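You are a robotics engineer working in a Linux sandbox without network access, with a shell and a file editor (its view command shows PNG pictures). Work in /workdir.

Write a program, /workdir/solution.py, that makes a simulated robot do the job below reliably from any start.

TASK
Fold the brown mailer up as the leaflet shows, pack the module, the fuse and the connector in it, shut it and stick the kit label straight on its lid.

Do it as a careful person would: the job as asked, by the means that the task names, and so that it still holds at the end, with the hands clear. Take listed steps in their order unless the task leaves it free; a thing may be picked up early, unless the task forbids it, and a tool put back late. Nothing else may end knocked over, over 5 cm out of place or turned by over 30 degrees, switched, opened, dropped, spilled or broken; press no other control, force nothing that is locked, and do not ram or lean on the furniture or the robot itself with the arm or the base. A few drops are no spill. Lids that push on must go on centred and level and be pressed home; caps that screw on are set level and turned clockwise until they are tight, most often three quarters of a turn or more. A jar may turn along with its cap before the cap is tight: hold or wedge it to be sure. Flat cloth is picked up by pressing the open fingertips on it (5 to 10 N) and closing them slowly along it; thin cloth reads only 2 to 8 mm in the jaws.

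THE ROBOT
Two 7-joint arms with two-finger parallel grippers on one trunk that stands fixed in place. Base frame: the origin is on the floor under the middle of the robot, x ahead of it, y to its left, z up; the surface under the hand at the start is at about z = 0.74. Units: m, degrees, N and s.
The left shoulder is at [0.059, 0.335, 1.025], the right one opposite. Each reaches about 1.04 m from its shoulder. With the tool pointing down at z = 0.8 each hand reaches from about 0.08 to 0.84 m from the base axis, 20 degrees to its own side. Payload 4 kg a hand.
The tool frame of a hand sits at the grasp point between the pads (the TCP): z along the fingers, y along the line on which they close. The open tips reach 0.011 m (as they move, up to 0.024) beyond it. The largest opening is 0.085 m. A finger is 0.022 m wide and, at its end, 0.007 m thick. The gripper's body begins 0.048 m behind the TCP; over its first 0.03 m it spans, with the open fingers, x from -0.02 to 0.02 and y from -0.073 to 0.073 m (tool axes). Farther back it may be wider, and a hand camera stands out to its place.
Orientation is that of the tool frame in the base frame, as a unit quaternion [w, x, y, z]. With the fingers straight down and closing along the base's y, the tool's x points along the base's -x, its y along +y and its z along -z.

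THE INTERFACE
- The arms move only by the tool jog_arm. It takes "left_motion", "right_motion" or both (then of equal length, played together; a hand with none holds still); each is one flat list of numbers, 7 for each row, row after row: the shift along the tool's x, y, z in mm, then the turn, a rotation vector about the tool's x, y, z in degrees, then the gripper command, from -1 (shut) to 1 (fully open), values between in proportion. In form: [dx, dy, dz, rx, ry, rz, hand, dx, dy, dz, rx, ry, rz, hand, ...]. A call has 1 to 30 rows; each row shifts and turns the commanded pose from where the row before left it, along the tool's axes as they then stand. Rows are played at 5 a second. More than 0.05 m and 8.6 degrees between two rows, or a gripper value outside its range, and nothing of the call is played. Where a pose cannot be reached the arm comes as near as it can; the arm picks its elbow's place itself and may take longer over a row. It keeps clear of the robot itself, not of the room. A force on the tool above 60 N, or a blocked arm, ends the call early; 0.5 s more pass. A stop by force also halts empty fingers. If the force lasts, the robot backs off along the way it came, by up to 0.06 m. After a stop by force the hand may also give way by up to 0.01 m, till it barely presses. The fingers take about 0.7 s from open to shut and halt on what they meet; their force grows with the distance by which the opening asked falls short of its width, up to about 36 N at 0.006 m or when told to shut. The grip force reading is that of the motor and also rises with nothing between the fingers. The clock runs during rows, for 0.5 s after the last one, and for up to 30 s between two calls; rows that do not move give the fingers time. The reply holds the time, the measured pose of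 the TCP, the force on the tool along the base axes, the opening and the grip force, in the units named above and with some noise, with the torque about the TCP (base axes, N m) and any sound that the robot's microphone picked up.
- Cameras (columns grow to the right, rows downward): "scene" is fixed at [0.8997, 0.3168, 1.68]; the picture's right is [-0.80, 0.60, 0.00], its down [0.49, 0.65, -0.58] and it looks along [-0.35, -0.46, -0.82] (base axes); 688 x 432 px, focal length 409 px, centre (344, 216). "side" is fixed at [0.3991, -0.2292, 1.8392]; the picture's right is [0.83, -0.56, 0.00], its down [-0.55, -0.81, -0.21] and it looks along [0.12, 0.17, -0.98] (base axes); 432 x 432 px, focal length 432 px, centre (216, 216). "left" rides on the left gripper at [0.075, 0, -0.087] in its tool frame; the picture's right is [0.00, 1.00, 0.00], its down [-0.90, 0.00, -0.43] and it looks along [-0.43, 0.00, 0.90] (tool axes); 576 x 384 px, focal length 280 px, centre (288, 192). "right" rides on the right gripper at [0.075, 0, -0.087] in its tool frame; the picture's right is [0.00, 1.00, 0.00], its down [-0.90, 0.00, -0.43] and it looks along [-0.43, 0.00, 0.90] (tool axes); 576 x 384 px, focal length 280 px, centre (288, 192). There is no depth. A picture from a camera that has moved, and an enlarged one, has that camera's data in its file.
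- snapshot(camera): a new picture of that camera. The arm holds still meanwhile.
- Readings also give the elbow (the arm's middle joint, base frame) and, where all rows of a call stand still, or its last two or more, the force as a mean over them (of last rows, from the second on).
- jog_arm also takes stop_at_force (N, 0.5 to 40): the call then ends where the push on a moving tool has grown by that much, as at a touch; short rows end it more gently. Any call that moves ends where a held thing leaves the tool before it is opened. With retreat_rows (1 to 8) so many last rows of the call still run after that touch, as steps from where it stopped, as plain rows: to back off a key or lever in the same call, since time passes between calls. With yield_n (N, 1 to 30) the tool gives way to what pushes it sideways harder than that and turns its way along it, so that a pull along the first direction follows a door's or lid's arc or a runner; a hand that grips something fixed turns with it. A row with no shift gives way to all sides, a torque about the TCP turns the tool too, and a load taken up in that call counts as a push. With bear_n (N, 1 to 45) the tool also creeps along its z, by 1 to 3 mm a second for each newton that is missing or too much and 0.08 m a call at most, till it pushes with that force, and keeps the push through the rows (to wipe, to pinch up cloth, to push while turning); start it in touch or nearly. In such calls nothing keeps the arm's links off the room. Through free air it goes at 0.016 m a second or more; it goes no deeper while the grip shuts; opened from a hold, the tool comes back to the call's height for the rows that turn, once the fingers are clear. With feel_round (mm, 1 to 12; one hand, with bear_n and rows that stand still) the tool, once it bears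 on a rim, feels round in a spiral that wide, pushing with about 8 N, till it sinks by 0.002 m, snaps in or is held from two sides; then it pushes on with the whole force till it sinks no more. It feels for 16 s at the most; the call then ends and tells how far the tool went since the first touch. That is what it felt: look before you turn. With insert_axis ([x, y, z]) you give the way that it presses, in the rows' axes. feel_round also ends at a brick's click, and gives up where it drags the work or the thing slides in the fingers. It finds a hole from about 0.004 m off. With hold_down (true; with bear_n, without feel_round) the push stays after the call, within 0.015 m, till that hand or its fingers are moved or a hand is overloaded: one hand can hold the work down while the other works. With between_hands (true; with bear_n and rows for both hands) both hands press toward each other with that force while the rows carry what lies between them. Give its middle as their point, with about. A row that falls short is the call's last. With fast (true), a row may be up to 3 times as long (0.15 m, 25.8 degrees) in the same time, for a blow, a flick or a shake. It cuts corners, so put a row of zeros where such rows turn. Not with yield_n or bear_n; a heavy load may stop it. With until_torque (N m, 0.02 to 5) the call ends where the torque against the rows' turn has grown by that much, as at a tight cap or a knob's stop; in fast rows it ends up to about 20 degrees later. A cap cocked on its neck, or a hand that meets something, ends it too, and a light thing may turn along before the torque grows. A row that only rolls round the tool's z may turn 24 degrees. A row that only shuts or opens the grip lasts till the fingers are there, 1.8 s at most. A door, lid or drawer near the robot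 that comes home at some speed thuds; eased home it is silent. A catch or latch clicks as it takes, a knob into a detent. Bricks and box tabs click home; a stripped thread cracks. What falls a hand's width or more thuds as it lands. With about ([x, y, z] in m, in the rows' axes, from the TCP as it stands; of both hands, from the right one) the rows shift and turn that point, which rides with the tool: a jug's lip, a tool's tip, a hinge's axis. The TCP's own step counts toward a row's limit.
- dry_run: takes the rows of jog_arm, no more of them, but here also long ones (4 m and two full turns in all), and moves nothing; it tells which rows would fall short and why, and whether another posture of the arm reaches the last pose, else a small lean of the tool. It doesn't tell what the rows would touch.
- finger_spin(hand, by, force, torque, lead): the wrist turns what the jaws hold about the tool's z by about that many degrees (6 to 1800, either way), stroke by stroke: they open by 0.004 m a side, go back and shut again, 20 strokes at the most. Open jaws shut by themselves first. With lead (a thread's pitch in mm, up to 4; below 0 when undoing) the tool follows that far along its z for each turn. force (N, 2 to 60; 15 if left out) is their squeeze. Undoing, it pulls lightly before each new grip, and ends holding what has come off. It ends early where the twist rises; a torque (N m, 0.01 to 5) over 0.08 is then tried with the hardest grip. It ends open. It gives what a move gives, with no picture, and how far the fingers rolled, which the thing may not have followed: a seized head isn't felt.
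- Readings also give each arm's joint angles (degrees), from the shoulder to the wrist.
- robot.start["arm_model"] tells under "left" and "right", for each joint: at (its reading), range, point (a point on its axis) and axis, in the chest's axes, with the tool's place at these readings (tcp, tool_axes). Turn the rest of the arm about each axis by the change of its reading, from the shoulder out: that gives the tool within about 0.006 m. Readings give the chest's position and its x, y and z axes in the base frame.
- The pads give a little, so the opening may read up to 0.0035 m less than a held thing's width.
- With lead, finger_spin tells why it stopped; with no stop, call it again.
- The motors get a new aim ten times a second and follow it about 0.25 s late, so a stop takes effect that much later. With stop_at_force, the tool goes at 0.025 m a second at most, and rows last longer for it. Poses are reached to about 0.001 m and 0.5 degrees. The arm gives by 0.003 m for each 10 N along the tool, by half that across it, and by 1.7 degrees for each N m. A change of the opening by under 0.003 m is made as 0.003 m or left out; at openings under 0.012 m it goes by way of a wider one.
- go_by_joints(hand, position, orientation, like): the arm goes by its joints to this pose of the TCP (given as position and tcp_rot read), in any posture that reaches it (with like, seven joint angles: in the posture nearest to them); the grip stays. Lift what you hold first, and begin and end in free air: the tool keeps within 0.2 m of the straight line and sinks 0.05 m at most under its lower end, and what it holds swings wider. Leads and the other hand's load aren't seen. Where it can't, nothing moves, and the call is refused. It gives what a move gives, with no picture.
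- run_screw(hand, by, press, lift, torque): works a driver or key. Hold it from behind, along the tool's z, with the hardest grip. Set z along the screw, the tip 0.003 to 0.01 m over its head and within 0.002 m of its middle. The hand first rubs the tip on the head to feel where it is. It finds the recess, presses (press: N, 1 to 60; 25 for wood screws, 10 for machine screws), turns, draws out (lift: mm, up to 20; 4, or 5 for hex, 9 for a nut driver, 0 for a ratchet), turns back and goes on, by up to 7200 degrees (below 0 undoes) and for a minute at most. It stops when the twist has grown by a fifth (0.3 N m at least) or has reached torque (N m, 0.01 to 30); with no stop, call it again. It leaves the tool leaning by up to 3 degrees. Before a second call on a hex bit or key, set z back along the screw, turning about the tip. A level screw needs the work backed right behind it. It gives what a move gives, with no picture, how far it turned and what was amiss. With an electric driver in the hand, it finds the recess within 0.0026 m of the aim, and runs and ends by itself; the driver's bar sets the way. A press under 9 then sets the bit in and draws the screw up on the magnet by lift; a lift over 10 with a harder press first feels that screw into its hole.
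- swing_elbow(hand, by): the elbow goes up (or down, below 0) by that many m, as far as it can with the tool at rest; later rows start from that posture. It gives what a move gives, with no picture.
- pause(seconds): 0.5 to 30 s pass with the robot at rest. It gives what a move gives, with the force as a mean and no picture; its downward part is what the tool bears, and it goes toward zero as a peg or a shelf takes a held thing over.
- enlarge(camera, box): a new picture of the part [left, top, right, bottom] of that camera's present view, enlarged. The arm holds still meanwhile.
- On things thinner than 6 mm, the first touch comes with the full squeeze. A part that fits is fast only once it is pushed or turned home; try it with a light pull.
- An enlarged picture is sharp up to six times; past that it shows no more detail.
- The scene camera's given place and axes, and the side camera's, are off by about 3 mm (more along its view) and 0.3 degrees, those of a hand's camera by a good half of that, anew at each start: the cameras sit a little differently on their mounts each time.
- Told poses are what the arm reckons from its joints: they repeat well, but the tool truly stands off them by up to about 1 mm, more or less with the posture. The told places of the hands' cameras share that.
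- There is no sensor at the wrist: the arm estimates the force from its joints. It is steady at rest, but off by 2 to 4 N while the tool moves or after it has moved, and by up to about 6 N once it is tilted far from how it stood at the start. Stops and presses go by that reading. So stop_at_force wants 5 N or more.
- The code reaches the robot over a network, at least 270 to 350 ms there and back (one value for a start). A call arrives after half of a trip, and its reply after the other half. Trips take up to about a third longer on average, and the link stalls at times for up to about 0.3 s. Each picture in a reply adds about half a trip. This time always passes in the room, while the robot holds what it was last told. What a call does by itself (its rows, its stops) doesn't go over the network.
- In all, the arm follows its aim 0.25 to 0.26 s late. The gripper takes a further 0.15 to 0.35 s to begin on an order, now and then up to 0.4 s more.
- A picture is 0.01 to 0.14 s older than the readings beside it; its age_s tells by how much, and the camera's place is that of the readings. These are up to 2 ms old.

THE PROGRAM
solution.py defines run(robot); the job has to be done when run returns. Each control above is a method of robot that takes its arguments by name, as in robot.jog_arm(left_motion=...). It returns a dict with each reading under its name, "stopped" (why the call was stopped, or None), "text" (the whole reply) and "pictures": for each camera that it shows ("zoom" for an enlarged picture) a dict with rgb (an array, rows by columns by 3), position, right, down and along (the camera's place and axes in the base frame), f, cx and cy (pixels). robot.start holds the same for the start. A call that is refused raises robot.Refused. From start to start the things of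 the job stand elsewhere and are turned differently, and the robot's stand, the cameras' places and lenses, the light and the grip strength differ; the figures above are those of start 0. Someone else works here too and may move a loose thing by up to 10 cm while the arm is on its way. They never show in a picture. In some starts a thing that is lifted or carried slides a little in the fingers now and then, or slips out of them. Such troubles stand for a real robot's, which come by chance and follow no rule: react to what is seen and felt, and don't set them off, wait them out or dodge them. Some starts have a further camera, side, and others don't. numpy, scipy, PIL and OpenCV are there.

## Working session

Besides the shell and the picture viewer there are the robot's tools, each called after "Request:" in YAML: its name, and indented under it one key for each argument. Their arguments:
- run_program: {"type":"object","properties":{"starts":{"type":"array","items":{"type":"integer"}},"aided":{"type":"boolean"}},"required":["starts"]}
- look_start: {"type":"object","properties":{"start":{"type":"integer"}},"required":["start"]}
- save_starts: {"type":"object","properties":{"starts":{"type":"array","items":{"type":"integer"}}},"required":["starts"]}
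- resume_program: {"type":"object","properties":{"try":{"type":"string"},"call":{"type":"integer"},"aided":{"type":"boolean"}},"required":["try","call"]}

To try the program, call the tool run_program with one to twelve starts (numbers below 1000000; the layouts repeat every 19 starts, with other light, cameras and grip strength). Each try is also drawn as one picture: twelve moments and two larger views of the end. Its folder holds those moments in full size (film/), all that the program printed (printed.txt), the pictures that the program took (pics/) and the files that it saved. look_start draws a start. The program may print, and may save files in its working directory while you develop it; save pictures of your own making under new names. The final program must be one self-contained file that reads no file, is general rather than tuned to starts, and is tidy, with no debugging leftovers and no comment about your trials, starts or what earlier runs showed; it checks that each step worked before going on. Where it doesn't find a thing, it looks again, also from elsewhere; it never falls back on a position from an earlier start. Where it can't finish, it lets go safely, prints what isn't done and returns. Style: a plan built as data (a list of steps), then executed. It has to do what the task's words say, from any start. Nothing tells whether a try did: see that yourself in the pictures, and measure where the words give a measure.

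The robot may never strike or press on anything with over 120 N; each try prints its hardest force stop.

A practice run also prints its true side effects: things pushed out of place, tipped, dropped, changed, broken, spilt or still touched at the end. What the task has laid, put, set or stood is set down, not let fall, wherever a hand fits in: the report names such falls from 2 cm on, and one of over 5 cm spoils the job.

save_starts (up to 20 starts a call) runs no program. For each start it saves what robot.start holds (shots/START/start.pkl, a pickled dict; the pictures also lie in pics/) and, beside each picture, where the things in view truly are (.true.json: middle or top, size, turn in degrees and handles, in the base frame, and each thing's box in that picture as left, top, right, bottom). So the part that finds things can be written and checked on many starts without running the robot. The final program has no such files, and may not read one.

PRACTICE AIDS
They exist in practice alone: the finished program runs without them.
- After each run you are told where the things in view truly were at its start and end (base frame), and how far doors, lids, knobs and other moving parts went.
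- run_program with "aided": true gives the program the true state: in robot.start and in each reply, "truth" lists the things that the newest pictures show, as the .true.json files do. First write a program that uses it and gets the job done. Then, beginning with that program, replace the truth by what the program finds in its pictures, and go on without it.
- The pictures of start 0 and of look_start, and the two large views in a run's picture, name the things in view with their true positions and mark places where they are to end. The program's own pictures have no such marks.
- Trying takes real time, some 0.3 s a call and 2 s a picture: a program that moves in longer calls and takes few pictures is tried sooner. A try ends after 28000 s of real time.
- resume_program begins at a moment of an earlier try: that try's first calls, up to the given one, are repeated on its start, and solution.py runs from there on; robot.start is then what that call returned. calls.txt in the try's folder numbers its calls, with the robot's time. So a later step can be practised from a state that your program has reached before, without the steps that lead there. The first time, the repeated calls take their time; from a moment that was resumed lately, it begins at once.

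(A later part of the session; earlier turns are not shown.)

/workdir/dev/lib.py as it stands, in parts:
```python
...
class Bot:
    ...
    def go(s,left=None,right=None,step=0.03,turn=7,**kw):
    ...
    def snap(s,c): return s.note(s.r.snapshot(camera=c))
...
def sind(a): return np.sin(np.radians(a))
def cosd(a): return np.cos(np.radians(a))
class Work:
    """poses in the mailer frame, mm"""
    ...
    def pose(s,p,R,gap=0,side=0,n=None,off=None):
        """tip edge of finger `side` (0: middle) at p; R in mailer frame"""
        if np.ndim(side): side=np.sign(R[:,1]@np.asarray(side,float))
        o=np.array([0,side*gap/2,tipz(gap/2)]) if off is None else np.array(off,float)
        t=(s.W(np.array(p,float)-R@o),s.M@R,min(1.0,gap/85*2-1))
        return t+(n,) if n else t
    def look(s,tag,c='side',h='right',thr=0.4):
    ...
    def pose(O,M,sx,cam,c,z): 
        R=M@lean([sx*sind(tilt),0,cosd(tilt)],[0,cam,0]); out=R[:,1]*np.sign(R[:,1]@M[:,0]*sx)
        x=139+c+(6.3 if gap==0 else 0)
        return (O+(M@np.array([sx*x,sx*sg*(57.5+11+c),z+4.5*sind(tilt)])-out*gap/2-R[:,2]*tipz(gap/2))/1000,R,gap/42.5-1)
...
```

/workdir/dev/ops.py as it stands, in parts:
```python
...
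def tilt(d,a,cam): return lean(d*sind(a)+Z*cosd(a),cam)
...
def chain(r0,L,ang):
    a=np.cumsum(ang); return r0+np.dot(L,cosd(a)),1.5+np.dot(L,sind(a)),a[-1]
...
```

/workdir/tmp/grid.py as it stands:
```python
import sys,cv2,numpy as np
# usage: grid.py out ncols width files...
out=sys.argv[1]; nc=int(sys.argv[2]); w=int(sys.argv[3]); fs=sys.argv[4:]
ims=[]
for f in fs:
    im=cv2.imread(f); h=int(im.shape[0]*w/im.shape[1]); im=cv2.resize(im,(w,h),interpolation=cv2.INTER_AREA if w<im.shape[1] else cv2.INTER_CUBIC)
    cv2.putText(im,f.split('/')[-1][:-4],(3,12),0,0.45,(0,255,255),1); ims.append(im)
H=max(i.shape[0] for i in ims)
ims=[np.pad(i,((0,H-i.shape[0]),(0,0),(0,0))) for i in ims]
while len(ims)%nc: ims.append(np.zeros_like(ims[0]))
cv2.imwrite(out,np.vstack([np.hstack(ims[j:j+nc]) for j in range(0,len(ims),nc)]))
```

Request:
resume_program:
  try: "runs/040_start12"
  call: 115
  aided: true

```text
start 12: the program ran to its end; ended at 320 s after 34 calls; force stops 0; side effects: bx box is still touched; picture: runs/041_start12/film.png
truly, at the start (base frame, m): brown mailer middle [0.342, 0.019, 0.741], turned -81.0 degrees; module middle [0.39, 0.364, 0.749], turned -174.0 degrees; brown mailer inside top [0.346, 0.02, 0.743], turned -81.0 degrees; fuse middle [0.551, 0.325, 0.75], turned 159.0 degrees; connector middle [0.47, 0.302, 0.751], turned -73.0 degrees; kit label middle [0.293, -0.362, 0.815], turned -51.0 degrees; brown mailer right outer wall middle [0.361, -0.099, 0.741], turned to -0.0 degrees (shut 90.0, open 0.0); brown mailer right back ear middle [0.443, -0.078, 0.741], turned to 0.0 degrees (shut 90.0, open 0.0); brown mailer back wall middle [0.427, 0.033, 0.741], turned to -0.0 degrees (shut 90.0, open 0.0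); brown mailer right wall top middle [0.366, -0.131, 0.741], turned to 0.0 degrees (shut 90.0, open 0.0); brown mailer right front ear middle [0.277, -0.105, 0.741], turned to -0.0 degrees (shut 90.0, open 0.0); brown mailer front wall middle [0.258, 0.006, 0.741], turned to 0.0 degrees (shut 90.0, open 0.0); brown mailer right inner wall middle [0.371, -0.162, 0.741], turned to 0.0 degrees (shut 90.0, open 0.0); masking tape middle [0.797, 0.385, 0.752], turned -82.0 degrees; brown mailer right lid wing middle [0.526, -0.053, 0.741], turned to 0.0 degrees (shut 90.0, open 0.0); brown mailer lid middle [0.509, 0.046, 0.741], turned to -0.0 degrees (shut 90.0, open 0.0)
truly, at the end (base frame, m): brown mailer middle [0.433, 0.041, 0.741], turned 91.0 degrees; module middle [0.39, 0.364, 0.749], turned -174.0 degrees; brown mailer inside top [0.429, 0.041, 0.743], turned 91.0 degrees; fuse middle [0.551, 0.325, 0.75], turned 159.0 degrees; connector middle [0.47, 0.302, 0.751], turned -73.0 degrees; kit label middle [0.293, -0.362, 0.815], turned -51.0 degrees; brown mailer front wall middle [0.498, 0.042, 0.769], turned to 73.6 degrees (shut 90.0, open 0.0); brown mailer back wall middle [0.369, 0.04, 0.77], turned to 74.4 degrees (shut 90.0, open 0.0); brown mailer left outer wall middle [0.435, -0.079, 0.742], turned to 0.2 degrees (shut 90.0, open 0.0); brown mailer right inner wall middle [0.43, 0.167, 0.821], turned to 46.2 degrees (shut 90.0, open 0.0); brown mailer left front ear middle [0.5, -0.07, 0.768], turned to -1.1 degrees (shut 90.0, open 0.0); brown mailer right lid wing middle [0.35, 0.14, 0.853], turned to 1.3 degrees (shut 90.0, open 0.0); brown mailer left back ear middle [0.371, -0.072, 0.768], turned to -0.8 degrees (shut 90.0, open 0.0); brown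 mailer left wall top middle [0.436, -0.111, 0.742], turned to 0.1 degrees (shut 90.0, open 0.0); brown mailer right wall top middle [0.43, 0.17, 0.79], turned to 1.5 degrees (shut 90.0, open 0.0); brown mailer lid middle [0.352, 0.04, 0.852], turned to 5.9 degrees (shut 90.0, open 0.0)
truly, parts that move: brown mailer right outer wall turns from 90 (shut) to 0 (open) degrees: -0 at the start, -0.1 to 92.1 on the way, 52 at the end; brown mailer right back ear turns from 90 (shut) to 0 (open) degrees: 0 at the start, -0.9 to 148.4 on the way, 87.7 at the end; brown mailer back wall turns from 90 (shut) to 0 (open) degrees: -0 at the start, -0 to 87.5 on the way, 74.4 at the end; brown mailer right wall top turns from 90 (shut) to 0 (open) degrees: 0 at the start, -0.2 to 14.8 on the way, 1.5 at the end; brown mailer right front ear turns from 90 (shut) to 0 (open) degrees: -0 at the start, -1.2 to 150.9 on the way, 88.7 at the end; brown mailer front wall turns from 90 (shut) to 0 (open) degrees: 0 at the start, 0 to 89 on the way, 73.6 at the end; brown mailer right inner wall turns from 90 (shut) to 0 (open) degrees: 0 at the start, 0 to 81.2 on the way, 46.2 at the end; brown mailer right lid wing turns from 90 (shut) to 0 (open) degrees: 0 at the start, -1 to 1.4 on the way, 1.3 at the end
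edge l:F[10,0,6]e[6,-1,1] r:F[-7,4,37]e[1,-2,19] FW=74 BW=74 LFE=-1 LBE=-1 RBE=88 RFE=89 at=(432,41,91,0)
lifted 0.3 l:F[11,-2,2]e[7,-1,-1] RIW=8 RWT=7
lifted 0.6 RIW=17 RWT=15
lifted 1 l:F[7,0,5]e[4,-1,1] RIW=45 RWT=12
free l:F[1,-1,1]e[1,-1,-1] RIW=24 RWT=1 L=6
under
[20,14,14,14,35] RIW=35 RWT=6 ROW=12 RwW=1
[50,14,14,16,15] RIW=44 RWT=10 ROW=36 at=(433,41,91,0)
[70,14,14,16,10] RIW=45 RWT=11
[88,14,14,16,5]
[90,30,30,16,10] l:F[0,0,4]e[1,0,-1] RIW=48 RWT=12 ROW=91 RBE=91
[90,45,45,16,15] RIW=80 RWT=14 ROW=92 RBE=97 RFE=96
held RIW=81 RWT=13
free l:F[0,0,1]e[1,0,-2] RIW=46 RWT=2
```

```bash
cd /workdir; tail -3 runs/041_start12/calls.txt; cat >> dev/ops.py <<'E'
def straddle(w,d,lat,cam):
    def S(ang,r,lam,gap=None,out=0,n=None):
        x,z,a=chain(90.8,[58.1,6.8,r],ang); x,z=x+(1.5+out)*sind(a),z-(1.5+out)*cosd(a)
        if gap is None: gap=(92.8-x)/cosd(lam)
        return w.pose(d*x+lat+Z*z,tilt(d,lam,cam),gap,-d,n)
    return S
E
cat > solution.py <<'E'
import sys; sys.path.insert(0,'/workdir/dev')
from ops import *
def run(robot):
    b=Bot(robot)
    w=Work(b); P=w.pose
    S=straddle(w,X,-3*Y,-Y)
    b.go(left=[S((52,2,46),42,45,70,50),S((52,2,46),42,45,70,10)]); w.look('before')
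    b.go(left=[S((a,10,50),42,45,70) for a in(50,55,60,65,70,75,80,85,90)]); w.look('up')
    K=np.array([(90,10,50,42,45),(90,14,80,42,32),(90,20,95,40,20),(90,35,95,38,10),(90,50,95,36,4),(90,65,95,35,0),(90,80,90,34,0)],float)
    for k0,k1 in zip(K,K[1:]):
        b.go(left=[S(k[:3],k[3],k[4],n=2) for k in np.linspace(k0,k1,4)[1:]]); w.look(k1.tolist()); print(b.last['left_finger_gap'],b.last['left_finger_force'],[v for k,v in b.last.items() if 'sound' in k or 'heard' in k]); b.snap('left')
    b.go(left=[S((90,90,90),34,0,9,n=6)]); w.look('pinch'); print(b.last['text'][-600:]); b.snap('left')
    b.go(left=[P([87,-3,30],tilt(X,0,-Y),40,n=5),P([87,-3,130],tilt(X,0,-Y),40)]); w.look('free'); b.snap('left')
E
```

```text
147 318.9 s jog_arm
148 319.2 s snapshot
149 319.8 s snapshot
```

Request:
resume_program:
  try: "runs/041_start12"
  call: 147
  aided: true

```text
start 12: the program ran to its end; ended at 352 s after 28 calls; force stops 0; side effects: bx box is still touched; picture: runs/042_start12/film.png
truly, at the start (base frame, m): brown mailer middle [0.342, 0.019, 0.741], turned -81.0 degrees; module middle [0.39, 0.364, 0.749], turned -174.0 degrees; brown mailer inside top [0.346, 0.02, 0.743], turned -81.0 degrees; fuse middle [0.551, 0.325, 0.75], turned 159.0 degrees; connector middle [0.47, 0.302, 0.751], turned -73.0 degrees; kit label middle [0.293, -0.362, 0.815], turned -51.0 degrees; brown mailer right outer wall middle [0.361, -0.099, 0.741], turned to -0.0 degrees (shut 90.0, open 0.0); brown mailer right back ear middle [0.443, -0.078, 0.741], turned to 0.0 degrees (shut 90.0, open 0.0); brown mailer back wall middle [0.427, 0.033, 0.741], turned to -0.0 degrees (shut 90.0, open 0.0); brown mailer right wall top middle [0.366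, -0.131, 0.741], turned to 0.0 degrees (shut 90.0, open 0.0); brown mailer right front ear middle [0.277, -0.105, 0.741], turned to -0.0 degrees (shut 90.0, open 0.0); brown mailer front wall middle [0.258, 0.006, 0.741], turned to 0.0 degrees (shut 90.0, open 0.0); brown mailer right inner wall middle [0.371, -0.162, 0.741], turned to 0.0 degrees (shut 90.0, open 0.0); masking tape middle [0.797, 0.385, 0.752], turned -82.0 degrees; brown mailer right lid wing middle [0.526, -0.053, 0.741], turned to 0.0 degrees (shut 90.0, open 0.0); brown mailer lid middle [0.509, 0.046, 0.741], turned to -0.0 degrees (shut 90.0, open 0.0)
truly, at the end (base frame, m): brown mailer middle [0.434, 0.042, 0.741], turned 91.0 degrees; module middle [0.39, 0.364, 0.749], turned -174.0 degrees; brown mailer inside top [0.43, 0.042, 0.743], turned 91.0 degrees; fuse middle [0.551, 0.325, 0.75], turned 159.0 degrees; connector middle [0.47, 0.302, 0.751], turned -73.0 degrees; kit label middle [0.293, -0.362, 0.815], turned -51.0 degrees; brown mailer front wall middle [0.496, 0.043, 0.769], turned to 77.4 degrees (shut 90.0, open 0.0); brown mailer back wall middle [0.371, 0.041, 0.77], turned to 77.6 degrees (shut 90.0, open 0.0); brown mailer right inner wall middle [0.431, 0.148, 0.812], turned to 71.0 degrees (shut 90.0, open 0.0); brown mailer left outer wall middle [0.436, -0.078, 0.742], turned to 0.2 degrees (shut 90.0, open 0.0); brown mailer right lid wing middle [0.357, 0.141, 0.854], turned to 1.3 degrees (shut 90.0, open 0.0); brown mailer left front ear middle [0.499, -0.069, 0.768], turned to -1.1 degrees (shut 90.0, open 0.0); brown mailer left back ear middle [0.373, -0.071, 0.768], turned to -0.8 degrees (shut 90.0, open 0.0); brown mailer right wall top middle [0.431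, 0.169, 0.791], turned to 18.1 degrees (shut 90.0, open 0.0); brown mailer left wall top middle [0.436, -0.11, 0.742], turned to 0.1 degrees (shut 90.0, open 0.0); brown mailer right front ear middle [0.47, 0.132, 0.774], turned to 86.8 degrees (shut 90.0, open 0.0)
truly, parts that move: brown mailer right outer wall turns from 90 (shut) to 0 (open) degrees: -0 at the start, -0.1 to 92.1 on the way, 89.5 at the end; brown mailer right back ear turns from 90 (shut) to 0 (open) degrees: 0 at the start, 0 to 96.9 on the way, 89.4 at the end; brown mailer back wall turns from 90 (shut) to 0 (open) degrees: -0 at the start, -0 to 77.6 on the way, 77.6 at the end; brown mailer right wall top turns from 90 (shut) to 0 (open) degrees: 0 at the start, -0.2 to 36.2 on the way, 18.1 at the end; brown mailer right front ear turns from 90 (shut) to 0 (open) degrees: -0 at the start, -0 to 96.5 on the way, 86.8 at the end; brown mailer front wall turns from 90 (shut) to 0 (open) degrees: 0 at the start, 0 to 77.4 on the way, 77.4 at the end; brown mailer right inner wall turns from 90 (shut) to 0 (open) degrees: 0 at the start, 0 to 124.9 on the way, 71 at the end; brown mailer right lid wing turns from 90 (shut) to 0 (open) degrees: 0 at the start, 0 to 1.4 on the way, 1.3 at the end
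before l:F[2,0,2]e[1,-1,-2] r:F[-4,2,36]e[1,-3,19] RIW=46 RWT=2 FW=74 BW=74 ROW=52 LFE=-1 LBE=-1 RFE=89 RBE=88 at=(433,41,91,0)
up RWT=4 RIW=58 ROW=90 RFE=90 RBE=90 RwW=1
[90.0,14.0,80.0,42.0,32.0] RWT=10 RIW=86 RFE=89 RBE=89
0.0536 0.8 []
[90.0,20.0,95.0,40.0,20.0] RIW=107 ROW=88
0.0425 1.0 []
[90.0,35.0,95.0,38.0,10.0] l:F[-2,1,3]e[0,-1,1] RWT=7 RIW=125 ROW=90 RFE=90 RBE=90 BW=75
0.0374 2.8 []
[90.0,50.0,95.0,36.0,4.0] l:F[-4,1,6]e[-2,0,1] RWT=15 RIW=122
0.0318 6.9 []
[90.0,65.0,95.0,35.0,0.0] l:F[-7,3,10]e[-4,0,3] RWT=25 RIW=119 RFE=89 FW=75 BW=76 at=(433,42,91,0)
0.0292 19.7 []
[90.0,80.0,90.0,34.0,0.0] l:F[-7,3,13]e[-5,0,5] RWT=30 RIW=117 RBE=89 FW=76
0.0266 18.7 []
pinch l:F[-10,2,12]e[-6,-1,5] RWT=36 RIW=116 FW=77 BW=77
r_force: 19.2
left_joint angles: [19.3, 37.4, -13.5, 108.9, 13.8, 34.7, -42.0]
left_elbow: [0.302, 0.2511, 1.36]
right_position: [0.439, -0.0015, 0.7683]
right_tcp_rot: [-0.129, 0.696, -0.695, -0.121]
right_force: [-1.3, -3.7, 35.1]
right_moment: [0.44, 0.21, -0.08]
right_finger_gap: 0.0
right_finger_force: 12.6
right_joint angles: [49.0, 45.1, 27.8, 109.4, -69.1, 39.5, -60.8]
right_elbow: [0.2621, -0.108, 1.32]
left joints allow a turn about the tool's z of: [270.0, -210.0]
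chest position: [-0.0005, -0.0003, 1.0246]
chest axes: [[1.0, 0.0, 0.0008], [0.0, 1.0, 0.0003], [-0.0008, -0.0003, 1.0]]
free l:F[0,0,0]e[2,-1,-1] BW=78 RIW=71 RWT=18 RFE=87
```

```bash
cd /workdir; sed -n '83,96p' runs/040_start12/calls.txt | tr '\n' ';'; python3 tmp/grid.py tmp/g.png 3 576 $(ls runs/042_start12/pics/*left.png | tail -6)
```

```text
83 188.5 s jog_arm;84 192.1 s jog_arm;85 197.1 s jog_arm;86 197.4 s snapshot;87 201.8 s jog_arm;88 206.4 s jog_arm;89 206.8 s snapshot;90 210.3 s jog_arm;91 217.2 s jog_arm;92 219.3 s jog_arm;93 223.3 s jog_arm;94 224.9 s jog_arm;95 225.3 s snapshot;96 229.8 s jog_arm;
```

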